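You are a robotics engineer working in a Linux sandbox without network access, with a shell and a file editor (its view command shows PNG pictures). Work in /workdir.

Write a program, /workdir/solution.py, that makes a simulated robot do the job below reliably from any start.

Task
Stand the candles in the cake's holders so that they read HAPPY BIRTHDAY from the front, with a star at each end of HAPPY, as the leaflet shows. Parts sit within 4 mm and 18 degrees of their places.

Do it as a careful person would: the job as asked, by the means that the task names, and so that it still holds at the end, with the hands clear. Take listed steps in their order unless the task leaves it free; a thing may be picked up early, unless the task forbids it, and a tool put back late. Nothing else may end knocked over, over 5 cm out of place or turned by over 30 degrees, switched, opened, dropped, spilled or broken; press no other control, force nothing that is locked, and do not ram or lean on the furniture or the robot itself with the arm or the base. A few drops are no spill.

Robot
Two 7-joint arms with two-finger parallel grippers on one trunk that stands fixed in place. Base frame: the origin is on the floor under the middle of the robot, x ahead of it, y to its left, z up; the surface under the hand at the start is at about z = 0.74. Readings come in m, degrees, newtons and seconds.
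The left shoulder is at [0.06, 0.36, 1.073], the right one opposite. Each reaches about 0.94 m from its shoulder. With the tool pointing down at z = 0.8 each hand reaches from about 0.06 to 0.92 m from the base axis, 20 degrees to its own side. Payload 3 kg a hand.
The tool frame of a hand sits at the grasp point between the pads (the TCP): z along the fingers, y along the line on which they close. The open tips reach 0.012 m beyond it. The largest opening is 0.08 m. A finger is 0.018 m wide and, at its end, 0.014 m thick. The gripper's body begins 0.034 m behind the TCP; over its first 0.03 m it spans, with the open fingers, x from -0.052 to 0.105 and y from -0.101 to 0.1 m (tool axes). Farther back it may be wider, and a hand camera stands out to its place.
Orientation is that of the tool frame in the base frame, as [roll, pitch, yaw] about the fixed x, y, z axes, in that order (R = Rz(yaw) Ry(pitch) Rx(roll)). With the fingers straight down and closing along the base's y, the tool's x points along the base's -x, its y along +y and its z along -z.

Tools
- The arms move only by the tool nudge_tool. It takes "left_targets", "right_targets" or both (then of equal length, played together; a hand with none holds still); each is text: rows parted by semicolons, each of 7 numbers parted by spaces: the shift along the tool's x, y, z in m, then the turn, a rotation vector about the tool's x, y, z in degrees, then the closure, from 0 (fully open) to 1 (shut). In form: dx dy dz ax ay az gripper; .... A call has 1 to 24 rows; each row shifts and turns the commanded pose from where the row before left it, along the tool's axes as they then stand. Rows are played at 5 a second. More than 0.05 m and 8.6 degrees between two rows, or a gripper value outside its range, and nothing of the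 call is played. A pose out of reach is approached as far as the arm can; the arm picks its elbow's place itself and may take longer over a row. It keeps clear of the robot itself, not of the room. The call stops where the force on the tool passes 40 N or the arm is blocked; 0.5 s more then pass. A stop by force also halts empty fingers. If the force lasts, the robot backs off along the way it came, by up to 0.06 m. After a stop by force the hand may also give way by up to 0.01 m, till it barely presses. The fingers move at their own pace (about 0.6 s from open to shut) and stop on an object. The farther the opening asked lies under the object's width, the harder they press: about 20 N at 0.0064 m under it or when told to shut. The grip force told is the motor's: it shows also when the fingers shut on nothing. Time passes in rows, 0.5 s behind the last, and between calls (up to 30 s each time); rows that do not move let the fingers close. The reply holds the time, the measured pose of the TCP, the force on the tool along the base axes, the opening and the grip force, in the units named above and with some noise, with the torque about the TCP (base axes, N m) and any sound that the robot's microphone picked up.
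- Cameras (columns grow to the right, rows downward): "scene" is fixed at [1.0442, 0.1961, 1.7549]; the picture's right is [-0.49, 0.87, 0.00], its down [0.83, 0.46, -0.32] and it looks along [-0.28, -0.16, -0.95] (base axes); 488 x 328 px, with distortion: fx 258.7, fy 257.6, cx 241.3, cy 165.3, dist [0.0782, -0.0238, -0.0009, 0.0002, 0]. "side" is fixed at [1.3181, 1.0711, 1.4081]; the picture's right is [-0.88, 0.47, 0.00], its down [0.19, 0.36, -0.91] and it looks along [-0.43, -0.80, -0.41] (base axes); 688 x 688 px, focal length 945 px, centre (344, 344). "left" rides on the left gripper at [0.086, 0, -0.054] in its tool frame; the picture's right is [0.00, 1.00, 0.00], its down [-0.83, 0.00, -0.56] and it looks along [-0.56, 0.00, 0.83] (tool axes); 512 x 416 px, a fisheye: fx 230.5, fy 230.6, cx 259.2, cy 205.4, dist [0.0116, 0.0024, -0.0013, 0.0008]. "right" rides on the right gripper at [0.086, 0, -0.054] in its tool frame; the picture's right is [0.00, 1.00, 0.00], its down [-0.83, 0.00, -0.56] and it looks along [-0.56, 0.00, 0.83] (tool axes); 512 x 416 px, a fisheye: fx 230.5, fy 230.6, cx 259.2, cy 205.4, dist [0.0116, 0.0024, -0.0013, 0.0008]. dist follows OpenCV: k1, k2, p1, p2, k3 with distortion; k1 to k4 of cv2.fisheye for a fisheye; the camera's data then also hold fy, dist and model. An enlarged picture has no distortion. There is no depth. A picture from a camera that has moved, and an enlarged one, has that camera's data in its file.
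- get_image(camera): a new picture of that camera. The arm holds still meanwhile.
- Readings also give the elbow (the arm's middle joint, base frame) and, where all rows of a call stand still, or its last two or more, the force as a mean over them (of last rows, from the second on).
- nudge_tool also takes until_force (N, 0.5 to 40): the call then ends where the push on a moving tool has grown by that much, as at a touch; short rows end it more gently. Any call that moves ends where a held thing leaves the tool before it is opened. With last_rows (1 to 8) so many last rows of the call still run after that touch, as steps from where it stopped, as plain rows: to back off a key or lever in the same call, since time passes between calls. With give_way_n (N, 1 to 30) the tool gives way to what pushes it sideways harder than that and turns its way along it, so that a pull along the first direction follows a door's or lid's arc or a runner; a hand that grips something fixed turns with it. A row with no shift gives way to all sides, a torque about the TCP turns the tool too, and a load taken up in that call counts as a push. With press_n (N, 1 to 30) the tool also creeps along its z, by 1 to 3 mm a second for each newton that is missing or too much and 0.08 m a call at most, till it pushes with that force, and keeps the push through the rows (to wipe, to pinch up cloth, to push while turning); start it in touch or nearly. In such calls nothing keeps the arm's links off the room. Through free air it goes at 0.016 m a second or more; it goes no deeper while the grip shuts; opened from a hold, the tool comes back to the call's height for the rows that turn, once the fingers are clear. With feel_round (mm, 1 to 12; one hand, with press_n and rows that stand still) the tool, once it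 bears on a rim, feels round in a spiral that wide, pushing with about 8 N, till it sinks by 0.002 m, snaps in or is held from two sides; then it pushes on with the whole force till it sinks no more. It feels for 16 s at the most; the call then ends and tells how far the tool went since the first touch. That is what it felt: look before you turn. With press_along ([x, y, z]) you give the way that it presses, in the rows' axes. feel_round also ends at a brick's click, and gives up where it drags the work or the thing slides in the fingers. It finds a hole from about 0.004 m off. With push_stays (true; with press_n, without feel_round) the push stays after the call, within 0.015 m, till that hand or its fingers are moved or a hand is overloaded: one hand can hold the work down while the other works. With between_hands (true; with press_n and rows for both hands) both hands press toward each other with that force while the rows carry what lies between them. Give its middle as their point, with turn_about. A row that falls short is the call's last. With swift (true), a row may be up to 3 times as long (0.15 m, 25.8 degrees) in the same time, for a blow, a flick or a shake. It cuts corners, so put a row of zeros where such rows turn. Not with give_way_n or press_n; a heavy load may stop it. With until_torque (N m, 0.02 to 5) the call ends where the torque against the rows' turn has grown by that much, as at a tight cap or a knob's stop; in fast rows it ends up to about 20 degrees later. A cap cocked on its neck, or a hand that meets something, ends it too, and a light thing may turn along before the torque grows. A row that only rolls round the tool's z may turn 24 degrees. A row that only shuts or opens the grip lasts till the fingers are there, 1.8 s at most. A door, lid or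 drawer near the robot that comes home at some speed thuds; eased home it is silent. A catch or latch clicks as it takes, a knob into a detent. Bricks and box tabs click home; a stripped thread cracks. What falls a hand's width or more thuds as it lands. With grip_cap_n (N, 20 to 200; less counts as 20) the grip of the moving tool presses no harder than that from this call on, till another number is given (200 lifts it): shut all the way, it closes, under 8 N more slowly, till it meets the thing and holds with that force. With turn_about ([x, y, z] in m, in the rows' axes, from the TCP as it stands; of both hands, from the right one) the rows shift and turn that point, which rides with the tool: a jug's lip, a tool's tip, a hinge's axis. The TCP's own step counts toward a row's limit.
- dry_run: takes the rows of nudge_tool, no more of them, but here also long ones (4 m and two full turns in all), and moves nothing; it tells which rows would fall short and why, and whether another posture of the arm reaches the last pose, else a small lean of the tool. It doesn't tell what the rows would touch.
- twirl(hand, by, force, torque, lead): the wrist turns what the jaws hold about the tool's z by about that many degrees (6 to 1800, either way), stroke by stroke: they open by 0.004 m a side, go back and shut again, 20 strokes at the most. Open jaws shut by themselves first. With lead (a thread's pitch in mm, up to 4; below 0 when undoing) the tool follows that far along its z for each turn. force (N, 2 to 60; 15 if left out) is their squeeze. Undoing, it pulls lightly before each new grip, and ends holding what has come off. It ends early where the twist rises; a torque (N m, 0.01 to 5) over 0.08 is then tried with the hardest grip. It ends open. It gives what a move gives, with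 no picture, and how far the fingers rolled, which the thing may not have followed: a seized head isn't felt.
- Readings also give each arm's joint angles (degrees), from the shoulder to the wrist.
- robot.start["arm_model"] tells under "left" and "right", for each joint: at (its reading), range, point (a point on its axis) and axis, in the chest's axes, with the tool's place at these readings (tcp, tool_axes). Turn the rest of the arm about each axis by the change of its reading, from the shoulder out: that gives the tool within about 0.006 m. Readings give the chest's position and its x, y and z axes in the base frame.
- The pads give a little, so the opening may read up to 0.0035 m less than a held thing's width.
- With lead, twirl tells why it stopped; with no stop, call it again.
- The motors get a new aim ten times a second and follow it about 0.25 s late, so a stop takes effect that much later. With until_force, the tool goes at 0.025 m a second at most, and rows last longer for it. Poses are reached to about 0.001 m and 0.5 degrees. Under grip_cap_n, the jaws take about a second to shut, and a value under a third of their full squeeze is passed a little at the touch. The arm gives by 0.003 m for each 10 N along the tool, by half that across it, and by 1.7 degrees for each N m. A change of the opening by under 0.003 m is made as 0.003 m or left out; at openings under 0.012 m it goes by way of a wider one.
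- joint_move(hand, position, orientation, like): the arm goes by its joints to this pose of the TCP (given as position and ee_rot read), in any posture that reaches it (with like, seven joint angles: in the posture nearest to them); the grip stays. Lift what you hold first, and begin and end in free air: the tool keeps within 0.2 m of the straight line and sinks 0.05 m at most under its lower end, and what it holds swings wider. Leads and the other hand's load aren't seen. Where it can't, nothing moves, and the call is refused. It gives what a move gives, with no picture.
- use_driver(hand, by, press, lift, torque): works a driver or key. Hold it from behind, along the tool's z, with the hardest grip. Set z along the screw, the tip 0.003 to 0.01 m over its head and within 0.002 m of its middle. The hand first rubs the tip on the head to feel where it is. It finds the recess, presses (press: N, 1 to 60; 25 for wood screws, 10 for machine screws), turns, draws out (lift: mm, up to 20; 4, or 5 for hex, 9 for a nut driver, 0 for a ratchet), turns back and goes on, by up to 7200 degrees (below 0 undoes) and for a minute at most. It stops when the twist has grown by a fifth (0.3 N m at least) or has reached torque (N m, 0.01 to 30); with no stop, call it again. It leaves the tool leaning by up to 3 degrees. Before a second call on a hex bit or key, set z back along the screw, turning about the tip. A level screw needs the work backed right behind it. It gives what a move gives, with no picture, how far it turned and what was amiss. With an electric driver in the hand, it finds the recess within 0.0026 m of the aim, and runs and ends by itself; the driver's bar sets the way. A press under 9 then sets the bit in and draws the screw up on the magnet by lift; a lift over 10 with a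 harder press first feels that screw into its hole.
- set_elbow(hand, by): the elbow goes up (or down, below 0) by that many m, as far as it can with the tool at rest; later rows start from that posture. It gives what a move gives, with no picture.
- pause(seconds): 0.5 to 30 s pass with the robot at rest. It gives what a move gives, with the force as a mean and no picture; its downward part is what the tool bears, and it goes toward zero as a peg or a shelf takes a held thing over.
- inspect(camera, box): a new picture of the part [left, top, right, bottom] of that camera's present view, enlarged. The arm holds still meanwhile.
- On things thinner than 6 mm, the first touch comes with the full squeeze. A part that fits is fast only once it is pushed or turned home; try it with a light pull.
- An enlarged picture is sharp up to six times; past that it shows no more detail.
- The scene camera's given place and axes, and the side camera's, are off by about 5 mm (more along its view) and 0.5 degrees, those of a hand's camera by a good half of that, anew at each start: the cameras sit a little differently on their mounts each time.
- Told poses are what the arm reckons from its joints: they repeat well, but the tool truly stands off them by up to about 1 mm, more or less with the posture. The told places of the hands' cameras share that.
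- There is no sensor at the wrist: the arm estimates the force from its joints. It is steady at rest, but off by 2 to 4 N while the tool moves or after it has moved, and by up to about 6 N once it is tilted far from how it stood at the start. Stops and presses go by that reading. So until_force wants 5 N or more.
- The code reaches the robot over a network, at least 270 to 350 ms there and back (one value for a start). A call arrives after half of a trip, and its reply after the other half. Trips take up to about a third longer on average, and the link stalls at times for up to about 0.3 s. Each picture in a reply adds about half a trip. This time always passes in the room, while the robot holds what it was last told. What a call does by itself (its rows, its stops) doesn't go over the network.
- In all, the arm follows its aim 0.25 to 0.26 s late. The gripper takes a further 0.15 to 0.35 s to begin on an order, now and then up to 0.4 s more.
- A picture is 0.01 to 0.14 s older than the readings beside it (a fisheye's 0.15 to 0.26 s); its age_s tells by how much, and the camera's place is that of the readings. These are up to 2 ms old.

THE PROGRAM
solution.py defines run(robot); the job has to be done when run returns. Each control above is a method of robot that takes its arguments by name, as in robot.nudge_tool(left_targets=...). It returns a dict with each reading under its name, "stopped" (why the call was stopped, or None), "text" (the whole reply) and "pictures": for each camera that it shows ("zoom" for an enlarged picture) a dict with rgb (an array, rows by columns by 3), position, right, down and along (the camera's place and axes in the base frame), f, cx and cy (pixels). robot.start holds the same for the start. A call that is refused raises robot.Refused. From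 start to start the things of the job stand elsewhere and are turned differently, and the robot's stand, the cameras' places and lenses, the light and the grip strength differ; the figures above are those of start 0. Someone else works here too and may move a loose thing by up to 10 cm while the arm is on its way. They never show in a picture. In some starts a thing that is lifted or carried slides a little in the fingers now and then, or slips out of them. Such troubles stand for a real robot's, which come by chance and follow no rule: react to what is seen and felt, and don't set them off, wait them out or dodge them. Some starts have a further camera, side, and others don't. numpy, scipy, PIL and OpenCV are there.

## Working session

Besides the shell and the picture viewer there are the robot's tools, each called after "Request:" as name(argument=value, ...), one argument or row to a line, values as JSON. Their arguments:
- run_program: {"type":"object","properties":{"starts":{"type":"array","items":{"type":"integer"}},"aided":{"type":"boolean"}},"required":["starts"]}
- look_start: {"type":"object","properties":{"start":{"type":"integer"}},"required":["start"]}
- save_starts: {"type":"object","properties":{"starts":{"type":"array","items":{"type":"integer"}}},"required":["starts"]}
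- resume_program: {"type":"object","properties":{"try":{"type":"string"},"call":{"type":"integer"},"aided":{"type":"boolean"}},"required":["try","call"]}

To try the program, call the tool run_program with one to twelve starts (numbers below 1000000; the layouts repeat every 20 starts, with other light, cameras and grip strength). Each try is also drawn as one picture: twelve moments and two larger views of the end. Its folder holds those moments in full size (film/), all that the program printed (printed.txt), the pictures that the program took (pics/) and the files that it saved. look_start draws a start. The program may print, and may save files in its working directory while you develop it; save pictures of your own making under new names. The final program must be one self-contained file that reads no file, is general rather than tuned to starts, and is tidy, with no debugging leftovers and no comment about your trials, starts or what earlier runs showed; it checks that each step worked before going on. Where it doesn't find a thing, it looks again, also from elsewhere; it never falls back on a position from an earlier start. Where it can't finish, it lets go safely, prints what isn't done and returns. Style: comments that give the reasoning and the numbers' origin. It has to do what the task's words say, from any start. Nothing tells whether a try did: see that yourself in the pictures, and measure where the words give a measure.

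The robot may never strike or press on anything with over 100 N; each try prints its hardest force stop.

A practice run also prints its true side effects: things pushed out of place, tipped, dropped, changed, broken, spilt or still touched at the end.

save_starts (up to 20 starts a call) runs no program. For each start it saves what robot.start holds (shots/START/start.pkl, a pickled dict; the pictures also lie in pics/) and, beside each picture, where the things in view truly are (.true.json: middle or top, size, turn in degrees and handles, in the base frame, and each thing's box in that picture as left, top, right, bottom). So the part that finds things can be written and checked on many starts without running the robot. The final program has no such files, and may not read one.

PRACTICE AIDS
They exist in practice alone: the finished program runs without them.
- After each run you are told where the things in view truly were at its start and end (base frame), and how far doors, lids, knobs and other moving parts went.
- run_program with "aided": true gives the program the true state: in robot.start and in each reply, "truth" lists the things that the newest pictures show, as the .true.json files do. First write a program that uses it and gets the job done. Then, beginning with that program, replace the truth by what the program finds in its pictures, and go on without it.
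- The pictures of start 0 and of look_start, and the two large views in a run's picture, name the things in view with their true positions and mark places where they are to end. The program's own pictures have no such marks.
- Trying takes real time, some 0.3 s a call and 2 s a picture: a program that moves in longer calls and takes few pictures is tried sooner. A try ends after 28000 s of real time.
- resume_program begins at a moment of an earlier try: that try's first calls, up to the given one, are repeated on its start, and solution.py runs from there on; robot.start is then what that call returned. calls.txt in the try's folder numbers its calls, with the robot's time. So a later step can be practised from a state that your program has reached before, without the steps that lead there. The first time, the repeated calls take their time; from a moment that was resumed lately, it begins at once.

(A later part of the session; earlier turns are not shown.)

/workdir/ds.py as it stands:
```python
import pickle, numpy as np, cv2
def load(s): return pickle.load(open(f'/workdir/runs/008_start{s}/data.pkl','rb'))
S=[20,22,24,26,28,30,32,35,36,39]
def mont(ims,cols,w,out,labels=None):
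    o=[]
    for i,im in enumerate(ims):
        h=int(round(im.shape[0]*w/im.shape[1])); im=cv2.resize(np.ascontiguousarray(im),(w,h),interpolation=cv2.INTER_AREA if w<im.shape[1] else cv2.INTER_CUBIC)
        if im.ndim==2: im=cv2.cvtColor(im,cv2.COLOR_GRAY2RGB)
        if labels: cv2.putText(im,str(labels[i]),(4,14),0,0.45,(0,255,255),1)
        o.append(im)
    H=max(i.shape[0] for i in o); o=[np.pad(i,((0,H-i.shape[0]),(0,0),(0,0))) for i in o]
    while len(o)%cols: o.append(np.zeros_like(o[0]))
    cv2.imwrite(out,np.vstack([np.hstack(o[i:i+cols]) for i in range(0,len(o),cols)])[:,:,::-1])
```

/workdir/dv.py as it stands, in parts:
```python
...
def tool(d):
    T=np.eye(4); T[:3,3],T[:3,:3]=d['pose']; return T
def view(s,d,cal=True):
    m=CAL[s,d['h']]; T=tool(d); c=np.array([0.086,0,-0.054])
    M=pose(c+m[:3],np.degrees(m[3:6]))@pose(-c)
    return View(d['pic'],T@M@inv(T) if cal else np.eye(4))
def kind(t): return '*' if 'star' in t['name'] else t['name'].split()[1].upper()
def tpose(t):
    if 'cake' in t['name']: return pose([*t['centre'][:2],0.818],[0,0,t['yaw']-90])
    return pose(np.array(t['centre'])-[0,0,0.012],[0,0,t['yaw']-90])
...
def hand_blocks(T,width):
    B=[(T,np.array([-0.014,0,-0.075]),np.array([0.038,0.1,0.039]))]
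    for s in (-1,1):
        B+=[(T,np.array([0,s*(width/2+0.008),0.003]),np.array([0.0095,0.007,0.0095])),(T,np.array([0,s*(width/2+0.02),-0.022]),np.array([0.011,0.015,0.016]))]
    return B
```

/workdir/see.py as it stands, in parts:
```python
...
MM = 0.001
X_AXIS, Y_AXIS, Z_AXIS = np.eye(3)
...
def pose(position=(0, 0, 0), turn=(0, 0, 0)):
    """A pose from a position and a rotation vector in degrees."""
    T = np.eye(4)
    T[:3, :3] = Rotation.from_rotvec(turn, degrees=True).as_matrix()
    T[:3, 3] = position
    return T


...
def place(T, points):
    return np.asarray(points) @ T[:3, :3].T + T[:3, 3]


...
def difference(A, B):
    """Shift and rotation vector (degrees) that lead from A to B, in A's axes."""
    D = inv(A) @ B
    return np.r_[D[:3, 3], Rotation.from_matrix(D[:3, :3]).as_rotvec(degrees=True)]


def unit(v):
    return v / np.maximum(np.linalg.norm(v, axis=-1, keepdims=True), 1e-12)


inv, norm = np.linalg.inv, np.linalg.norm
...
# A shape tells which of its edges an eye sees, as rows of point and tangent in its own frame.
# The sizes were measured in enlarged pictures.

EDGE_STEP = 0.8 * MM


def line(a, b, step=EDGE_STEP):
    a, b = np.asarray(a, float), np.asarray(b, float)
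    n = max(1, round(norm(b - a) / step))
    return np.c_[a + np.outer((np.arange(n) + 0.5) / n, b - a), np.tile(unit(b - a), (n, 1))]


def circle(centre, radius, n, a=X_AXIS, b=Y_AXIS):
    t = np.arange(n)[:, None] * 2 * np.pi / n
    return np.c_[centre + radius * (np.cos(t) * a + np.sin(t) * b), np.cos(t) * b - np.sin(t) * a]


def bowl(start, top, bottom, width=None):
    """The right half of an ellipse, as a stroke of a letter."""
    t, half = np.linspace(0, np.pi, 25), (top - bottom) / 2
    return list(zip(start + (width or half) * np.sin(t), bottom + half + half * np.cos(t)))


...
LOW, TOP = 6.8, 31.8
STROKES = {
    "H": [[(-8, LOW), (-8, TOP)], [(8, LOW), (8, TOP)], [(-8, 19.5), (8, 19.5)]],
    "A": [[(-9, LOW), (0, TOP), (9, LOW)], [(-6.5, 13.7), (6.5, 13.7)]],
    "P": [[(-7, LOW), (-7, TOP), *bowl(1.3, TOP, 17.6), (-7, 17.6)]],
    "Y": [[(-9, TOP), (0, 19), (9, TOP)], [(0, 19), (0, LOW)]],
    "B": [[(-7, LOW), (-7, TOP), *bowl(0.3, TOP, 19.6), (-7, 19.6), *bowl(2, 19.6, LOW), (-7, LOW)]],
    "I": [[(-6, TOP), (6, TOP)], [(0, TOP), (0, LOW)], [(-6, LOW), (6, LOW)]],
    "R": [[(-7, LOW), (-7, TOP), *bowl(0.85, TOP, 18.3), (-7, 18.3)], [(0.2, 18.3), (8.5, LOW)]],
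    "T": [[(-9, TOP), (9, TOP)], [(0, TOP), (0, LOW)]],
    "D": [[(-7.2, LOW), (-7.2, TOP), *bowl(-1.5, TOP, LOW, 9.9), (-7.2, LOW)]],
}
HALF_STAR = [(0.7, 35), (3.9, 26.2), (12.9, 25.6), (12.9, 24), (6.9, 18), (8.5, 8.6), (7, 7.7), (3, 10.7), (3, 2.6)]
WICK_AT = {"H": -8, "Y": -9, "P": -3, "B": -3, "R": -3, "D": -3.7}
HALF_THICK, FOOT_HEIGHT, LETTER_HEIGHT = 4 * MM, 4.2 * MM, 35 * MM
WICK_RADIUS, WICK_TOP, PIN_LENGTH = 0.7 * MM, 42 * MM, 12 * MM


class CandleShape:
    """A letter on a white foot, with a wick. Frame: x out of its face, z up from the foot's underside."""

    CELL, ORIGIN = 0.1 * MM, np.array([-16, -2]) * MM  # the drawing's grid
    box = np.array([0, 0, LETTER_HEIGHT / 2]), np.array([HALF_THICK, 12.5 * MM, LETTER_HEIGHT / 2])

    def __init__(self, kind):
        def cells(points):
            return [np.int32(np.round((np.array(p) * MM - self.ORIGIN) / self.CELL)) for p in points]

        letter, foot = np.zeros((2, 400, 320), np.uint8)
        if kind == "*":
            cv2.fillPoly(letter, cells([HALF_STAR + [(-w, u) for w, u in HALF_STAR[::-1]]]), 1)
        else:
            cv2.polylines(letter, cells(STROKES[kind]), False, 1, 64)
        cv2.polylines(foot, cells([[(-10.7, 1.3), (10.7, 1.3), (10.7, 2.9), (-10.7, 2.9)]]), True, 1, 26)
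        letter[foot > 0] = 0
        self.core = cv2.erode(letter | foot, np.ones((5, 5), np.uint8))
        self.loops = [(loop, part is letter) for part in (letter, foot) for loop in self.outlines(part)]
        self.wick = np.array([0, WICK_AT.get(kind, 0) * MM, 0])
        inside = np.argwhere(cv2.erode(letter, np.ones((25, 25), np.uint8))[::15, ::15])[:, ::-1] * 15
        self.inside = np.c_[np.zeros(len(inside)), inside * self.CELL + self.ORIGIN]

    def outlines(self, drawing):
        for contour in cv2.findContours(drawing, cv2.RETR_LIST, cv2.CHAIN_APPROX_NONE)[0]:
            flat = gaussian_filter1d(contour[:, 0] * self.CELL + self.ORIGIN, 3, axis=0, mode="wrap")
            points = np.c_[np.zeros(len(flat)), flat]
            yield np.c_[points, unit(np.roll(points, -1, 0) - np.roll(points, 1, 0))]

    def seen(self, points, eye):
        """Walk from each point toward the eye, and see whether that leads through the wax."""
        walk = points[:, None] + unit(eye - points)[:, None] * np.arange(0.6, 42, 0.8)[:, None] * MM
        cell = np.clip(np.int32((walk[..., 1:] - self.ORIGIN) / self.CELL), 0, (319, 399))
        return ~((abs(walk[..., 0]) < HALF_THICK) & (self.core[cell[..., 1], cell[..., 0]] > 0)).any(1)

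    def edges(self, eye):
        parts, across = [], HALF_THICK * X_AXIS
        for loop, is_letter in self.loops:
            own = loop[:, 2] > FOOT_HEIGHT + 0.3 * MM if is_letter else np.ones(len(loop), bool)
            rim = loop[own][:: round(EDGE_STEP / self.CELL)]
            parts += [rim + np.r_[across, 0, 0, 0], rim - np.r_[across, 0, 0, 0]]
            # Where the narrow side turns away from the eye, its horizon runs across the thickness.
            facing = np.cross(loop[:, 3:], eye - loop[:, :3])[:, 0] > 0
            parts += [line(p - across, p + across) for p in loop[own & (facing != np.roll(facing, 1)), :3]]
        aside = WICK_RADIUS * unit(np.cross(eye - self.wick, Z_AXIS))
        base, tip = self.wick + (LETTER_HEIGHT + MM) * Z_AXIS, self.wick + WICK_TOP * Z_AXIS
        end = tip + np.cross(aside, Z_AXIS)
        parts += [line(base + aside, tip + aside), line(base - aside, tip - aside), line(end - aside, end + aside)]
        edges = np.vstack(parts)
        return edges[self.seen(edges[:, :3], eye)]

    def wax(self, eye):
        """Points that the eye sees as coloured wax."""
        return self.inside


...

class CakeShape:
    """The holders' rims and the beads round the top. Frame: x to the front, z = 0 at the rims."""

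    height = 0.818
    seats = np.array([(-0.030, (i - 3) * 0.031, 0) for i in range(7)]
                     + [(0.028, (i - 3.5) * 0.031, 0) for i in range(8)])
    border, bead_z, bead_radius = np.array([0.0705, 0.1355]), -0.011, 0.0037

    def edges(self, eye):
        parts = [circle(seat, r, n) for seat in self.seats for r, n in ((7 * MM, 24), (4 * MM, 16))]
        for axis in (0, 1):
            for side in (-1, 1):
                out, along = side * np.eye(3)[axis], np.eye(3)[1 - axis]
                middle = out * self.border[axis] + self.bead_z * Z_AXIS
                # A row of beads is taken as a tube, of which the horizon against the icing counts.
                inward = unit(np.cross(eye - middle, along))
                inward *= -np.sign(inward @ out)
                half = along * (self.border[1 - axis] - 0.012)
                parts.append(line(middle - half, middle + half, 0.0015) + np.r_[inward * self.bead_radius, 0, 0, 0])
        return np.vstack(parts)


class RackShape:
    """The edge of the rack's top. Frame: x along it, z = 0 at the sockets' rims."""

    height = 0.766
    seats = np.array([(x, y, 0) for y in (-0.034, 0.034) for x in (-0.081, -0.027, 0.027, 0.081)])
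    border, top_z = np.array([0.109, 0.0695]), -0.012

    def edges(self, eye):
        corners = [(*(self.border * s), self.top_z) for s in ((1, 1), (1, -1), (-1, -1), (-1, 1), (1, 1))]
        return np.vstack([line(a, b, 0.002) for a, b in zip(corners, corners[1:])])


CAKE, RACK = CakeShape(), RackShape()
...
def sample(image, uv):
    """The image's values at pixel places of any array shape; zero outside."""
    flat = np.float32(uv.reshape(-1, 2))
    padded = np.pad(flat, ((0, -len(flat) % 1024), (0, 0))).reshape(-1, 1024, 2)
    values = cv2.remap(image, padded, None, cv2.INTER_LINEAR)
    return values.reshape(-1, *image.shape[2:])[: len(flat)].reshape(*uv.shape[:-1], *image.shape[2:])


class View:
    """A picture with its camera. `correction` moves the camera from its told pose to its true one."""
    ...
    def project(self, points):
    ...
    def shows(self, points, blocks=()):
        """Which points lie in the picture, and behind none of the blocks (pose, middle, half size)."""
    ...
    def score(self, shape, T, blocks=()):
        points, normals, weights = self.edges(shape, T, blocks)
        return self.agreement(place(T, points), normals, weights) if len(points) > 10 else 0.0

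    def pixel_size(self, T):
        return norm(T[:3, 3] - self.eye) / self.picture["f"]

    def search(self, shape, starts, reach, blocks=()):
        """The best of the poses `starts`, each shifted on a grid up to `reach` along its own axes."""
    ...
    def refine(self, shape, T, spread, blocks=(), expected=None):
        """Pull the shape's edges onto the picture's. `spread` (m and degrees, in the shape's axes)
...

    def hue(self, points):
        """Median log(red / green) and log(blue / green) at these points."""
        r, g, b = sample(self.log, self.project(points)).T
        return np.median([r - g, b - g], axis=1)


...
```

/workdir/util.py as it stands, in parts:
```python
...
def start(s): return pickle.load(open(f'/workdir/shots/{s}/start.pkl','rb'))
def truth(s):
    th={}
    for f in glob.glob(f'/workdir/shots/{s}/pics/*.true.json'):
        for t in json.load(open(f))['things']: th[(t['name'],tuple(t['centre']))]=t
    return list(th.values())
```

```bash
cd /workdir; python3 - <<'E'
s=open('see.py').read()
a=s.index("class CandleShape"); b=s.index("class CakeShape")
new='''class CandleShape:
    """A letter on a white foot, with a wick. Frame: x out of its face, z up from the foot's underside."""

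    CELL, ORIGIN = 0.05 * MM, np.array([-16, -2]) * MM  # the drawing's grid
    box = np.array([0, 0, LETTER_HEIGHT / 2]), np.array([HALF_THICK, 12.5 * MM, LETTER_HEIGHT / 2])

    def __init__(self, kind):
        if kind == "*":
            letter = self.draw([HALF_STAR + [(-w, u) for w, u in HALF_STAR[::-1]]], STAR_ROUND, filled=True)
        else:
            letter = self.draw(STROKES[kind], STROKE_RADIUS)
        w, r = FOOT_HALF - FOOT_ROUND, FOOT_ROUND
        foot = self.draw([[(-w, r), (w, r), (w, FOOT_HEIGHT - r), (-w, FOOT_HEIGHT - r)]], r, filled=True)
        self.core = cv2.erode(letter | foot, np.ones((9, 9), np.uint8))
        self.loops = [(loop, HALF_THICK) for loop in self.outlines(letter)]
        self.loops += [(loop, FOOT_HALF_THICK) for loop in self.outlines(foot)]
        self.wick = np.array([0, WICK_AT.get(kind, 0) * MM, 0])
        inside = np.argwhere(cv2.erode(letter, np.ones((50, 50), np.uint8))[::30, ::30])[:, ::-1] * 30
        self.inside = np.c_[np.zeros(len(inside)), inside * self.CELL + self.ORIGIN]

    def draw(self, strokes, radius, filled=False):
        drawing = np.zeros((800, 640), np.uint8)
        cells = [np.int32(np.round((np.array(s) * MM - self.ORIGIN) / self.CELL)) for s in strokes]
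        if filled:
            cv2.fillPoly(drawing, cells, 1)
        return cv2.polylines(drawing, cells, filled, 1, round(2 * radius * MM / self.CELL))

    def outlines(self, drawing):
        for contour in cv2.findContours(drawing, cv2.RETR_LIST, cv2.CHAIN_APPROX_NONE)[0]:
            flat = gaussian_filter1d(contour[:, 0] * self.CELL + self.ORIGIN, 6, axis=0, mode="wrap")[::2]
            points = np.c_[np.zeros(len(flat)), flat]
            yield np.c_[points, unit(np.roll(points, -1, 0) - np.roll(points, 1, 0))]

    def seen(self, points, eye):
        """Walk from each point toward the eye, and see whether that leads through the wax."""
        walk = points[:, None] + unit(eye - points)[:, None] * np.arange(0.5, 42, 0.8)[:, None] * MM
        cell = np.clip(np.int32((walk[..., 1:] - self.ORIGIN) / self.CELL), 0, (639, 799))
        return ~((abs(walk[..., 0]) < HALF_THICK) & (self.core[cell[..., 1], cell[..., 0]] > 0)).any(1)

    def edges(self, eye):
        parts = []
        for loop, half in self.loops:
            across = np.r_[half, np.zeros(5)]
            parts += [loop[::8] + across, loop[::8] - across]
            # Where the narrow side turns away from the eye, its horizon runs across the thickness.
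            facing = np.cross(loop[:, 3:], eye - loop[:, :3])[:, 0] > 0
            parts += [line((p - across)[:3], (p + across)[:3]) for p in loop[facing != np.roll(facing, 1)]]
        aside = WICK_RADIUS * unit(np.cross(eye - self.wick, Z_AXIS))
        base, tip = self.wick + (LETTER_HEIGHT + MM) * Z_AXIS, self.wick + WICK_TOP * Z_AXIS
        end = tip + np.cross(aside, Z_AXIS)
        parts += [line(base + aside, tip + aside), line(base - aside, tip - aside), line(end - aside, end + aside)]
        edges = np.vstack(parts)
        return edges[self.seen(edges[:, :3], eye)]


CANDLES = {kind: CandleShape(kind) for kind in [*STROKES, "*"]}


'''
s=s[:a]+new+s[b:]
s=s.replace('''HALF_STAR = [(0.7, 35), (3.9, 26.2), (12.9, 25.6), (12.9, 24), (6.9, 18), (8.5, 8.6), (7, 7.7), (3, 10.7), (3, 2.6)]''','''HALF_STAR = [(0, 34), (3.1, 25.3), (11.9, 24.9), (5.6, 18.4), (7.3, 8.9), (1.9, 12.3), (1.9, 3.7)]
STROKE_RADIUS, STAR_ROUND, FOOT_HALF, FOOT_HEIGHT, FOOT_ROUND = 3.2, 1.1, 12, 4.2, 1.3''')
s=s.replace('HALF_THICK, FOOT_HEIGHT, LETTER_HEIGHT = 4 * MM, 4.2 * MM, 35 * MM','HALF_THICK, FOOT_HALF_THICK, LETTER_HEIGHT = 4 * MM, 3.7 * MM, 35 * MM')
s=s.replace("border, top_z = np.array([0.109, 0.0695]), -0.012","border, top_z = np.array([0.110, 0.0697]), -0.013")
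open('see.py','w').write(s)
E
cat > t9.py <<'E'
from dv import *
import see, time
# gather observations: (view, kind, pose, spread)
OBS=[]
for s in S:
    D=load(s)
    for d in D:
        if d['tag']=='rack':
            v=view(s,d); ck=[t for t in d['truth'] if 'cake' in t['name']][0]
            if s in (20,22,32,36): continue
            for t in d['truth']:
                if 'candle' in t['name'] and (t['centre'][1]>ck['centre'][1])==(d['h']=='left'):
                    OBS.append([v,kind(t),v.search(CANDLES[kind(t)],[tpose(t)],(.004,.004,0)),[.003,.003,0,0,0,1],(),'rack'])
        if d['tag'] in('hover','held','placed'):
            v=view(s,d); T=tool(d); t=min([t for t in d['truth'] if t['name']==d['name']],key=lambda t:norm(np.array(t['centre'])-T[:3,3])); E=tpose(t)
            B=[(tpose(u),*CandleShape.box) for u in d['truth'] if 'candle' in u['name'] and u is not t and norm(np.array(u['centre'])-t['centre'])<0.08]+hand_blocks(T,d['width'])
            if d['tag']=='held': E[2,3]=T[2,3]-0.0225
            else: E[2,3]=0.766 if d['tag']=='hover' else 0.818
            OBS.append([v,kind(t),v.search(CANDLES[kind(t)],[E],(.003,.003,0)),[.003,.003,0.0005 if d['tag']=='held' else 0,0,0,1],B,d['tag']])
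for o in OBS: o[0].blurred=cv2.GaussianBlur(o[0].direction,(0,0),1.0) if not hasattr(o[0],'blurred') else o[0].blurred
View.agreement=lambda self,points,normals,weights,blur=0:(lambda f,nx,ny:(f[...,0]*(nx*nx-ny*ny)+f[...,1]*2*nx*ny)@weights)(sample(self.blurred,self.project(points)),*normals.T)
P=dict(r=3.2,low=6.8,top=31.8,fh=12,fz=4.2,fr=1.3,ft=3.7,wt=42,wr=0.7,th=4.0,
 H_w=8,H_b=19.5,H_k=-8,A_w=9,A_b=13.7,P_s=-7,P_c=1.3,P_b=17.6,P_k=-3,Y_w=9,Y_b=19,Y_k=-9,B_s=-7,B_c=0.3,B_b=19.6,B_d=2,B_k=-3,I_w=6,R_s=-7,R_c=0.85,R_b=18.3,R_l=0.2,R_e=8.5,R_k=-3,T_w=9,D_s=-7.2,D_c=-1.5,D_w=9.9,D_k=-3.7)
P.update({'*_r':1.1,'*_0':34,'*_1':3.1,'*_2':25.3,'*_3':11.9,'*_4':24.9,'*_5':5.6,'*_6':18.4,'*_7':7.3,'*_8':8.9,'*_9':1.9,'*_a':12.3})
def build(P,kinds):
    L,T=P['low'],P['top']; g=P.get
    see.STROKES={'H':[[(-g('H_w'),L),(-g('H_w'),T)],[(g('H_w'),L),(g('H_w'),T)],[(-g('H_w'),g('H_b')),(g('H_w'),g('H_b'))]],
    'A':[[(-g('A_w'),L),(0,T),(g('A_w'),L)],[(-6.3,g('A_b')),(6.3,g('A_b'))]],
    'P':[[(g('P_s'),L),(g('P_s'),T),*bowl(g('P_c'),T,g('P_b')),(g('P_s'),g('P_b'))]],
    'Y':[[(-g('Y_w'),T),(0,g('Y_b')),(g('Y_w'),T)],[(0,g('Y_b')),(0,L)]],
    'B':[[(g('B_s'),L),(g('B_s'),T),*bowl(g('B_c'),T,g('B_b')),(g('B_s'),g('B_b')),*bowl(g('B_d'),g('B_b'),L),(g('B_s'),L)]],
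    'I':[[(-g('I_w'),T),(g('I_w'),T)],[(0,T),(0,L)],[(-g('I_w'),L),(g('I_w'),L)]],
    'R':[[(g('R_s'),L),(g('R_s'),T),*bowl(g('R_c'),T,g('R_b')),(g('R_s'),g('R_b'))],[(g('R_l'),g('R_b')),(g('R_e'),L)]],
    'T':[[(-g('T_w'),T),(g('T_w'),T)],[(0,T),(0,L)]],
    'D':[[(g('D_s'),L),(g('D_s'),T),*bowl(g('D_c'),T,L,g('D_w')),(g('D_s'),L)]]}
    q=lambda c:P['*_'+c]
    see.HALF_STAR=[(0,q('0')),(q('1'),q('2')),(q('3'),q('4')),(q('5'),q('6')),(q('7'),q('8')),(q('9'),q('a')),(q('9'),3.7)]
    see.WICK_AT={k:P[k+'_k'] for k in 'HYPBRD'}
    see.STROKE_RADIUS,see.STAR_ROUND,see.FOOT_HALF,see.FOOT_HEIGHT,see.FOOT_ROUND=P['r'],P['*_r'],P['fh'],P['fz'],P['fr']
    see.FOOT_HALF_THICK,see.WICK_TOP,see.WICK_RADIUS,see.HALF_THICK=P['ft']*MM,P['wt']*MM,P['wr']*MM,P['th']*MM
    return {k:CandleShape(k) for k in kinds}
def total(P,kinds):
    SH=build(P,kinds); return sum(o[0].score(SH[o[1]],o[2],o[4]) for o in OBS if o[1] in kinds)
ALL=list(CANDLES)
for it in range(5):
    SH=build(P,ALL)
    for o in OBS: o[2]=o[0].refine(SH[o[1]],o[2],o[3],o[4])
    print(it,{t:round(np.mean([o[0].score(SH[o[1]],o[2],o[4]) for o in OBS if o[5]==t]),3) for t in('rack','hover','held','placed')},flush=True)
    for k in P:
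        kinds=[k[0]] if '_' in k else ALL; st=(0.1 if k in('r','ft','wr','th') else 0.2 if it>1 or '_' not in k else 0.3)/(2 if it>2 else 1)
        best=total(P,kinds)
        for sg in (1,-1):
            n=0
            while n<4:
                Q=dict(P); Q[k]=round(P[k]+sg*st,2); sc=total(Q,kinds)
                if sc>best+0.004*len(kinds): P,best=Q,sc; n+=1
                else: break
            if n: break
    print(P,flush=True)
E
timeout 560 python3 t9.py 2>&1 | sed 's/np.float64//g' | tail -4
```

```text
3 {'rack': (0.408), 'hover': (0.506), 'held': (0.483), 'placed': (0.509)}
{'r': 3.2, 'low': 6.8, 'top': 31.8, 'fh': 12.2, 'fz': 4.3, 'fr': 1.5, 'ft': 3.75, 'wt': 42, 'wr': 0.6, 'th': 3.95, 'H_w': 8, 'H_b': 19.6, 'H_k': -8, 'A_w': 9, 'A_b': 13.9, 'P_s': -7, 'P_c': 1.0, 'P_b': 17.6, 'P_k': -3.3, 'Y_w': 9, 'Y_b': 19.2, 'Y_k': -9, 'B_s': -7, 'B_c': 0.3, 'B_b': 19.6, 'B_d': 1.9, 'B_k': -3.3, 'I_w': 6, 'R_s': -7, 'R_c': 0.85, 'R_b': 18.3, 'R_l': 0.4, 'R_e': 8.5, 'R_k': -3.0, 'T_w': 8.7, 'D_s': -7.2, 'D_c': -1.5, 'D_w': 9.8, 'D_k': -3.7, '*_r': 1.1, '*_0': 34, '*_1': 3.4, '*_2': 25.0, '*_3': 11.6, '*_4': 24.9, '*_5': 5.6, '*_6': 18.4, '*_7': 7.0, '*_8': 9.0, '*_9': 1.6, '*_a': 12.4}
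4 {'rack': (0.41), 'hover': (0.508), 'held': (0.475), 'placed': (0.518)}
{'r': 3.2, 'low': 6.8, 'top': 31.8, 'fh': 12.2, 'fz': 4.3, 'fr': 1.5, 'ft': 3.75, 'wt': 42, 'wr': 0.6, 'th': 3.95, 'H_w': 8, 'H_b': 19.6, 'H_k': -7.9, 'A_w': 9, 'A_b': 13.9, 'P_s': -7, 'P_c': 1.0, 'P_b': 17.6, 'P_k': -3.3, 'Y_w': 9, 'Y_b': 19.2, 'Y_k': -9.1, 'B_s': -7, 'B_c': 0.2, 'B_b': 19.6, 'B_d': 1.9, 'B_k': -3.3, 'I_w': 6, 'R_s': -7, 'R_c': 0.85, 'R_b': 18.3, 'R_l': 0.4, 'R_e': 8.5, 'R_k': -3.1, 'T_w': 8.7, 'D_s': -7.2, 'D_c': -1.5, 'D_w': 9.8, 'D_k': -3.7, '*_r': 1.1, '*_0': 34, '*_1': 3.4, '*_2': 25.0, '*_3': 11.6, '*_4': 24.9, '*_5': 5.6, '*_6': 18.4, '*_7': 7.0, '*_8': 9.0, '*_9': 1.6, '*_a': 12.4}
```

```bash
cd /workdir; python3 - <<'E'
s=open('see.py').read()
for a,b in [("(-8, 19.5), (8, 19.5)","(-8, 19.6), (8, 19.6)"),("(-6.5, 13.7), (6.5, 13.7)","(-6.3, 13.9), (6.3, 13.9)"),("bowl(1.3, TOP, 17.6)","bowl(1, TOP, 17.6)"),("(0, 19), (9, TOP)], [(0, 19)","(0, 19.2), (9, TOP)], [(0, 19.2)"),("(0.2, 18.3), (8.5","(0.4, 18.3), (8.5"),('"T": [[(-9, TOP), (9, TOP)]','"T": [[(-8.7, TOP), (8.7, TOP)]'),("LOW, 9.9)","LOW, 9.8)"),
("[(0, 34), (3.1, 25.3), (11.9, 24.9), (5.6, 18.4), (7.3, 8.9), (1.9, 12.3), (1.9, 3.7)]","[(0, 34), (3.4, 25), (11.6, 24.9), (5.6, 18.4), (7, 9), (1.6, 12.4), (1.6, 3.7)]"),("3.2, 1.1, 12, 4.2, 1.3","3.2, 1.1, 12.2, 4.3, 1.5"),('"P": -3, "B": -3, "R": -3,','"P": -3.3, "B": -3.3, "R": -3.1,'),("4 * MM, 3.7 * MM, 35 * MM","3.95 * MM, 3.75 * MM, 35 * MM"),("0.7 * MM, 42 * MM","0.6 * MM, 42 * MM")]:
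    assert a in s,a; s=s.replace(a,b)
open('see.py','w').write(s)
E
cat > t7.py <<'E'
from dv import *
s=35; D=load(s); ims=[]
for d in D:
    if d['tag']=='rack':
        v=view(s,d); ck=[t for t in d['truth'] if 'cake' in t['name']][0]; it=[]
        for t in d['truth']:
            if 'candle' in t['name'] and (t['centre'][1]>ck['centre'][1])==(d['h']=='left'):
                sh=CANDLES[kind(t)]; T=v.refine(sh,v.search(sh,[tpose(t)],(.004,.004,0)),[.003,.003,0,0,0,1]); it.append((sh,T))
        im=draw(v,it,5)
        for sh,T in it:
            u=np.int32(v.project(place(T,[0,0,0.02]))*5); ims.append(im[u[1]-190:u[1]+210,u[0]-170:u[0]+170])
mont(ims,5,340,'my/a.png')
E
python3 t7.py
```

```text
(no output)
```

View /workdir/my/a.png

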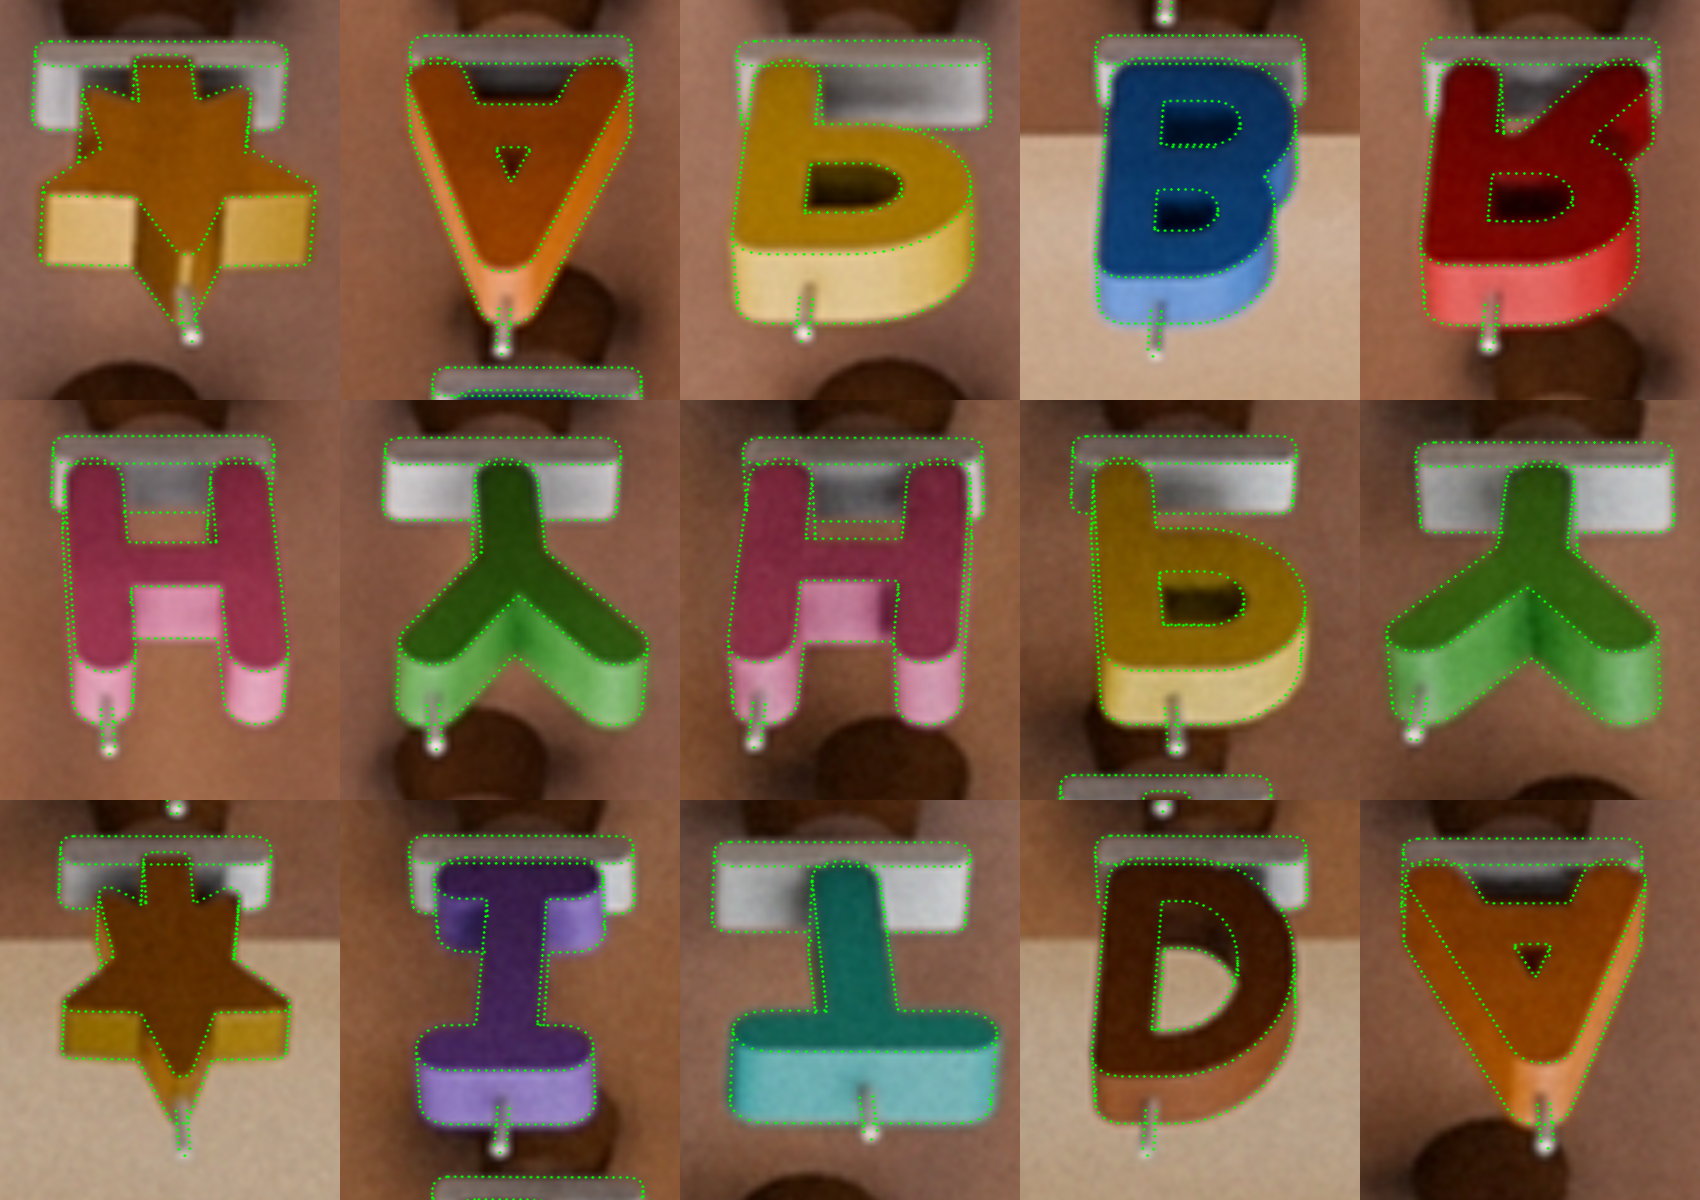

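```bash
cd /workdir; python3 - <<'E'
s=open('see.py').read()
s=s.replace('''    border, bead_z, bead_radius = np.array([0.0705, 0.1355]), -0.011, 0.0037
''','''    border, border_z, bead_radius = np.array([0.0705, 0.1355]), -0.011, 0.0037
    # From afar: more magenta (red and blue over green) on the border than 15 mm inside it.
    tint, tinted, plain = np.array([0.5, -1, 0.5]), 0, -0.015
''').replace("self.bead_z","self.border_z")
s=s.replace('''    border, top_z = np.array([0.110, 0.0697]), -0.013
''','''    border, border_z = np.array([0.110, 0.0697]), -0.013
    # From afar: darker and redder 10 mm inside the border than 10 mm outside it.
    tint, tinted, plain = np.array([0.5, -1, 0]), -0.01, 0.01
''').replace("self.top_z","self.border_z")
s=s.replace('''    def hue(self, points):''','''    def spot(self, shape):
        """Where on the whole table the cake or a rack may stand: (contrast, pose), the best first."""
        cell, z = 0.004, shape.height + shape.border_z
        x, y = np.meshgrid(np.arange(0.2, 1.15, cell), np.arange(-0.8, 0.8, cell), indexing="ij")
        points = np.stack([x, y, np.full_like(x, z)], -1)
        top = sample(np.float32(self.log @ shape.tint), self.project(points))
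        top[~self.shows(points.reshape(-1, 3)).reshape(x.shape)] = np.median(top)
        turns, contrast = np.arange(-60, 61, 4), []
        for turn in turns:
            sides = []
            for ends in (np.array([a, b]) for a, b in zip(CORNERS, CORNERS[1:])):
                bands = np.zeros((2, 91, 91), np.float32)
                for band, margin in zip(bands, (shape.tinted, shape.plain)):
                    stretch = place(pose(turn=(0, 0, turn)), np.c_[ends * (shape.border + margin), [0, 0]])
                    cv2.polylines(band, [np.int32(np.round(stretch[:, 1::-1] / cell + 45))], False, 1)
                sides.append(cv2.filter2D(top, -1, bands[0] / bands[0].sum() - bands[1] / bands[1].sum()))
            contrast.append(np.min(sides, axis=0))  # all four sides have to be there
        best, turn = np.max(contrast, axis=0), turns[np.argmax(contrast, axis=0)]
        peaks = np.argwhere((best == cv2.dilate(best, np.ones((41, 41)))) & (best > 0.01))
        found = [(best[i, j], pose((x[i, j], y[i, j], shape.height), (0, 0, turn[i, j]))) for i, j in peaks]
        return sorted(found, key=lambda item: -item[0])

    def hue(self, points):''')
s=s.replace("EDGE_STEP = 0.8 * MM\n","EDGE_STEP = 0.8 * MM\nCORNERS = ((1, 1), (1, -1), (-1, -1), (-1, 1), (1, 1))\n")
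s=s.replace("for s in ((1, 1), (1, -1), (-1, -1), (-1, 1), (1, 1))]","for s in CORNERS]")
open('see.py','w').write(s)
E
cat >> dv.py <<'E'
def true_racks(truth):
    ck=[t for t in truth if 'cake' in t['name']][0]; out=[]
    for left in (1,0):
        TT=[t for t in truth if 'candle' in t['name'] and (t['centre'][1]>ck['centre'][1])==left]
        yaw=np.mean([t['yaw'] for t in TT])-90; R=pose(turn=[0,0,yaw]); L=place(inv(R),[t['centre'] for t in TT]); c=place(R,(L.min(0)+L.max(0))/2)
        out.append(pose([c[0],c[1],0.766],[0,0,yaw]))
    return tpose(ck),out
E
cat > t10.py <<'E'
from dv import *
import util,time
def rep(tag,v,C,RK):
    o=tag
    for sh,TR in ((CAKE,[C]),(RACK,RK)):
        t0=time.time(); F=v.spot(sh)[:3]; o+=' |'
        for c,T in F:
            e=min((difference(R,T) for R in TR),key=lambda e:norm(e[:2]))
            o+=' %.2f%s'%(c,'(%d,%d,%d)'%(e[0]*1000,e[1]*1000,e[5]) if norm(e[:2])<0.03 else 'X')
    print(o,'%.1fs'%(time.time()-t0))
for s in S:
    D=load(s); C,RK=true_racks(util.truth(s%20))
    for d in D[:2]:
        v=view(s,d,False); v.blocks=hand_blocks(tool(d),d['width']); rep(f'{s} {d["h"]}',v,C,RK)
for s in range(0,20,2):
    C,RK=true_racks(util.truth(s)); rep(f'{s} scene',View(util.start(s)['pictures']['scene']),C,RK)
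E
python3 t10.py
```

```text
20 left | 0.05(2,0,0) 0.02X 0.01X | 0.29X 0.22(-7,8,0) 0.13(8,-15,32) 0.4s
20 right | 0.05(6,0,0) 0.01X 0.01X | 0.29X 0.15(0,20,0) 0.12X 0.4s
22 left | 0.05(-3,1,0) 0.02X 0.01X | 0.28X 0.16(-8,7,-1) 0.13(-1,-11,32) 0.4s
22 right | 0.05(5,-5,0) 0.01X 0.01X | 0.30X 0.19X 0.16(-1,-12,9) 0.4s
24 left | 0.06(-6,-2,0) 0.01X 0.01X | 0.33X 0.16(-5,4,0) 0.11X 0.4s
24 right | 0.05(1,-3,0) 0.01X | 0.28X 0.19X 0.13X 0.4s
26 left | 0.05(-4,8,-1) 0.01X | 0.29X 0.23(-3,10,0) 0.12X 0.4s
26 right | 0.06(2,-4,-1) 0.01X | 0.31X 0.18X 0.15X 0.4s
28 left | 0.05(0,-2,2) | 0.30X 0.22(-1,0,8) 0.10X 0.4s
28 right | 0.06(-1,1,2) 0.02X 0.01X | 0.30X 0.13X 0.12(-9,8,12) 0.4s
30 left | 0.03(-8,0,0) 0.02X 0.01X | 0.30X 0.25(-7,2,4) 0.13(-15,22,-4) 0.4s
30 right | 0.04(-1,-3,0) 0.01X | 0.29X 0.13(-11,-1,8) 0.11X 0.4s
32 left | 0.04(0,-4,0) 0.01X 0.01X | 0.25X 0.19(4,2,0) 0.12(-3,8,4) 0.4s
32 right | 0.06(4,3,0) 0.01X 0.01X | 0.29X 0.16(4,-1,-4) 0.16X 0.4s
35 left | 0.05(-5,-2,0) 0.01X 0.01X | 0.28X 0.20(2,4,-4) 0.14(10,-7,15) 0.4s
35 right | 0.06(2,-3,0) 0.01X 0.01X | 0.27X 0.15(18,-7,-12) 0.14(-1,-11,4) 0.4s
36 left | 0.05(-5,8,-1) 0.02X 0.01X | 0.30X 0.17(2,14,0) 0.12(-9,22,-4) 0.4s
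36 right | 0.05(1,-8,-1) | 0.28X 0.19X 0.13(-5,-13,0) 0.4s
39 left | 0.06(-4,2,0) 0.01X 0.01X | 0.30X 0.19(-1,6,4) 0.17X 0.4s
39 right | 0.05(-3,-1,0) 0.01X 0.01X | 0.32X 0.16X 0.14(-10,23,0) 0.4s
0 scene | 0.05X 0.04(-5,-7,0) 0.02X | 0.17(-11,0,0) 0.15(4,-11,0) 0.14X 0.3s
2 scene | 0.07(8,2,0) 0.02X 0.02X | 0.20(6,4,-4) 0.16(15,-1,-1) 0.14X 0.3s
4 scene | 0.06(-14,-10,0) 0.01X 0.01X | 0.18(-5,-15,0) 0.16(-13,-3,-4) 0.14X 0.3s
6 scene | 0.05(0,4,-1) 0.02X 0.01X | 0.17(8,-5,0) 0.17(-7,-1,0) 0.14X 0.3s
8 scene | 0.05(2,2,-1) 0.02X 0.01X | 0.31(14,0,-4) 0.17(-1,4,4) 0.12X 0.3s
10 scene | 0.04(-9,-3,0) 0.01X 0.01X | 0.20(0,-5,-4) 0.15(-11,2,-4) 0.11X 0.3s
12 scene | 0.05(-3,-4,0) 0.02X 0.02X | 0.24(-7,-7,0) 0.16X 0.15(-7,-13,0) 0.3s
14 scene | 0.06(-12,0,-3) 0.02X 0.02X | 0.25(-1,-3,-4) 0.21(2,4,8) 0.10X 0.3s
16 scene | 0.04X 0.04(1,-4,2) 0.02X | 0.19(-1,6,0) 0.16(6,-9,0) 0.12X 0.3s
18 scene | 0.06(-5,-3,0) 0.02X 0.02X | 0.24(-1,-5,-4) 0.21(-1,-13,0) 0.17X 0.3s
```

```bash
cd /workdir; python3 - <<'E'
s=open('see.py').read()
s=s.replace('''    def spot(self, shape):''','''    def locate(self, shape, T, reach, turn=0, blocks=()):
        """An upright thing at a known height, within `reach` and `turn` degrees of T: (score, pose)."""
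        while True:
            turns = np.linspace(-turn, turn, 7) if turn > 1 else [0]
            T = self.search(shape, [T @ pose(turn=(0, 0, a)) for a in turns], (reach, reach, 0), blocks)
            if turn <= 3 and reach < 50 * self.pixel_size(T):
                break
            reach, turn = reach / 3, turn / 3
        T = self.refine(shape, T, (5 * MM, 5 * MM, 0, 0, 0, 2), blocks)
        return self.score(shape, T, blocks), T

    def spot(self, shape):''')
s=s.replace('''        return np.vstack([line(a, b, 0.002) for a, b in zip(corners, corners[1:])])''','''        rims = [circle(seat, r, n) for seat in self.seats for r, n in RIM] if self.rims else []
        return np.vstack([line(a, b, 0.002) for a, b in zip(corners, corners[1:])] + rims)''').replace("    height = 0.766\n","    height, rims = 0.766, False\n")
s=s.replace("for r, n in ((7 * MM, 24), (4 * MM, 16))]","for r, n in RIM]").replace("EDGE_STEP = 0.8 * MM\n","EDGE_STEP = 0.8 * MM\nRIM = ((7 * MM, 24), (4 * MM, 16))  # a seat's outer edge and its bore: radius, points\n")
open('see.py','w').write(s)
E
cat > t10.py <<'E'
from dv import *
import util,time
def rep(tag,v,C,RK):
    o=tag
    for sh,TR in ((CAKE,[C]),(RACK,RK)):
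        t0=time.time(); F=[v.locate(sh,T,0.03,15) for c,T in v.spot(sh)[:3 if sh is CAKE else 6]]; o+=' |'
        for c,T in sorted(F,key=lambda f:-f[0])[:3]:
            e=min((difference(R,T) for R in TR),key=lambda e:norm(e[:2]))
            o+=' %.2f%s'%(c,'(%d,%d,%d)'%(e[0]*1000,e[1]*1000,e[5]) if norm(e[:2])<0.03 else 'X')
    print(o,'%.1fs'%(time.time()-t0))
for s in S:
    D=load(s); C,RK=true_racks(util.truth(s%20))
    for d in D[:2]:
        v=view(s,d,False); v.blocks=hand_blocks(tool(d),d['width']); rep(f'{s} {d["h"]}',v,C,RK)
E
python3 t10.py
```

```text
20 left | 0.24(-5,11,0) 0.11X 0.05X | 0.52(-1,0,0) 0.29X 0.16X 1.7s
20 right | 0.23(1,-13,0) 0.13X 0.06X | 0.39(2,-2,0) 0.12X 0.12X 1.6s
22 left | 0.24(-10,14,0) 0.03X 0.03X | 0.52(-2,3,0) 0.29X 0.23X 1.7s
22 right | 0.26(2,-19,0) 0.18X 0.06X | 0.43(3,-4,0) 0.29X 0.24(3,-11,0) 1.8s
24 left | 0.28(-4,9,0) 0.17X 0.08X | 0.59(-1,-1,0) 0.28X 0.28(-4,7,0) 1.8s
24 right | 0.26(0,-15,0) 0.18X | 0.42(1,0,0) 0.23X 0.19X 1.7s
26 left | 0.24(-4,19,0) 0.05X | 0.46(-2,6,0) 0.26X 0.17X 1.7s
26 right | 0.27(1,-16,0) 0.02X | 0.43(2,0,0) 0.40X 0.26X 1.8s
28 left | 0.24(-2,11,0) | 0.48(-1,-4,0) 0.24(-2,3,0) 0.23X 1.7s
28 right | 0.32(0,-10,0) 0.12X 0.04X | 0.47(0,-1,0) 0.35(-2,-3,0) 0.25X 1.8s
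30 left | 0.23(-10,15,0) 0.11X 0.10X | 0.48(-4,3,0) 0.26X 0.24(-5,23,0) 1.8s
30 right | 0.27(-8,-15,0) 0.07X | 0.30X 0.29(-1,-8,-1) 0.16X 1.8s
32 left | 0.21(-1,10,0) 0.17X 0.10X | 0.48(0,-1,0) 0.27X 0.22(-4,0,0) 1.7s
32 right | 0.32(1,-7,0) 0.11X 0.04X | 0.46(3,4,0) 0.32(0,5,0) 0.24X 1.7s
35 left | 0.28(-2,10,0) 0.19X 0.04X | 0.53(-2,-1,0) 0.29(-5,-7,0) 0.17X 1.7s
35 right | 0.29(1,-14,0) 0.07X 0.02X | 0.45(2,-2,0) 0.28(2,-1,0) 0.21X 1.9s
36 left | 0.26(-2,18,0) 0.09X 0.08X | 0.52(-1,5,0) 0.27X 0.25(1,18,0) 1.8s
36 right | 0.26(-1,-20,0) | 0.42(1,-5,0) 0.24X 0.18X 1.7s
39 left | 0.28(-3,13,0) 0.02X 0.02X | 0.49(-4,1,0) 0.28(-1,3,1) 0.27X 1.7s
39 right | 0.26(-5,-13,0) 0.16X 0.10X | 0.41(-3,0,0) 0.26(-4,-2,0) 0.17X 1.7s
```

```bash
cd /workdir; python3 - <<'E'
import util
st=util.start(0)
print([k for k in st])
for h in ('left','right'):
    m=st['arm_model'][h]
    print(h,{k:v for k,v in m.items() if k!='joints'} if isinstance(m,dict) else m)
    if 'joints' in m:
        for j in m['joints']: print('  ',j)
E
head -30 runs/008_start20/calls.txt | cut -c1-200
```

```text
['stopped', 'text', 'clock', 'left_position', 'left_ee_rot', 'left_contact_force', 'left_wrist_torque', 'left_width', 'left_finger_force', 'left_joint angles', 'left_elbow', 'right_position', 'right_ee_rot', 'right_contact_force', 'right_wrist_torque', 'right_width', 'right_finger_force', 'right_joint angles', 'right_elbow', 'chest position', 'chest axes', 'pictures', 'arm_model']
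left {'at': [4.65, -2.03, 0.06, 114.85, 0.11, 67.23, 4.69], 'range': [[-164.0, 164.0], [-99.0, 99.0], [-164.0, 164.0], [6.0, 174.0], [-164.0, 164.0], [-33.0, 179.0], [-209.0, 119.0]], 'point': [[0.06, 0.36, 0.0], [0.06, 0.36, 0.0], [0.0489, 0.3609, 0.3158], [0.131, 0.3541, 0.3187], [0.5157, 0.3224, 0.2458], [0.5157, 0.3224, 0.2458], [0.6032, 0.315, 0.1387]], 'axis': [[0.0, 0.0, -1.0], [0.0811, 0.9967, 0.0], [0.0353, -0.0029, -0.9994], [0.0822, 0.9966, 0.0], [-0.9186, 0.0758, 0.3879], [0.0815, 0.9967, -0.0017], [0.0011, 0.0016, 1.0]], 'slides': [False, False, False, False, False, False, False], 'tcp': [0.6031, 0.3149, 0.0387], 'tool_axes': [[-1.0, -0.0002, 0.0011], [-0.0002, 1.0, -0.0016], [-0.0011, -0.0016, -1.0]]}
right {'at': [22.37, -10.31, 5.33, 124.51, 1.04, 65.79, 27.21], 'range': [[-164.0, 164.0], [-99.0, 99.0], [-164.0, 164.0], [6.0, 174.0], [-164.0, 164.0], [-33.0, 179.0], [-209.0, 119.0]], 'point': [[0.06, -0.36, 0.0], [0.06, -0.36, 0.0], [0.0077, -0.3815, 0.3109], [0.0795, -0.3437, 0.3256], [0.4204, -0.1669, 0.2432], [0.4204, -0.1669, 0.2432], [0.4986, -0.1267, 0.1361]], 'axis': [[0.0, 0.0, 1.0], [-0.3805, 0.9248, 0.0], [-0.1656, -0.0681, 0.9838], [-0.4634, 0.886, -0.0166], [0.8111, 0.4166, -0.4106], [-0.4568, 0.8895, 0.0], [-0.0005, -0.0003, -1.0]], 'slides': [False, False, False, False, False, False, False], 'tcp': [0.4986, -0.1268, 0.0361], 'tool_axes': [[-1.0, 0.0004, 0.0005], [0.0004, 1.0, -0.0003], [-0.0005, -0.0003, -1.0]]}
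1 1.1 s nudge_tool
2 4.3 s nudge_tool
3 5.4 s nudge_tool
4 8.6 s nudge_tool
5 8.9 s get_image
6 9.4 s get_image
7 9.8 s inspect
8 10.5 s inspect
9 14.0 s nudge_tool
10 14.3 s inspect
11 17.1 s nudge_tool
12 18.7 s nudge_tool
13 19.8 s nudge_tool
14 20.1 s get_image
15 23.6 s nudge_tool
16 24.6 s nudge_tool
17 24.9 s get_image
18 27.3 s nudge_tool
19 28.3 s nudge_tool
20 28.7 s get_image
21 30.8 s nudge_tool
22 31.9 s nudge_tool
23 32.2 s get_image
24 34.9 s nudge_tool
25 38.3 s nudge_tool
26 38.6 s inspect
27 41.6 s nudge_tool
28 43.2 s nudge_tool
29 44.2 s nudge_tool
30 44.5 s get_image
```

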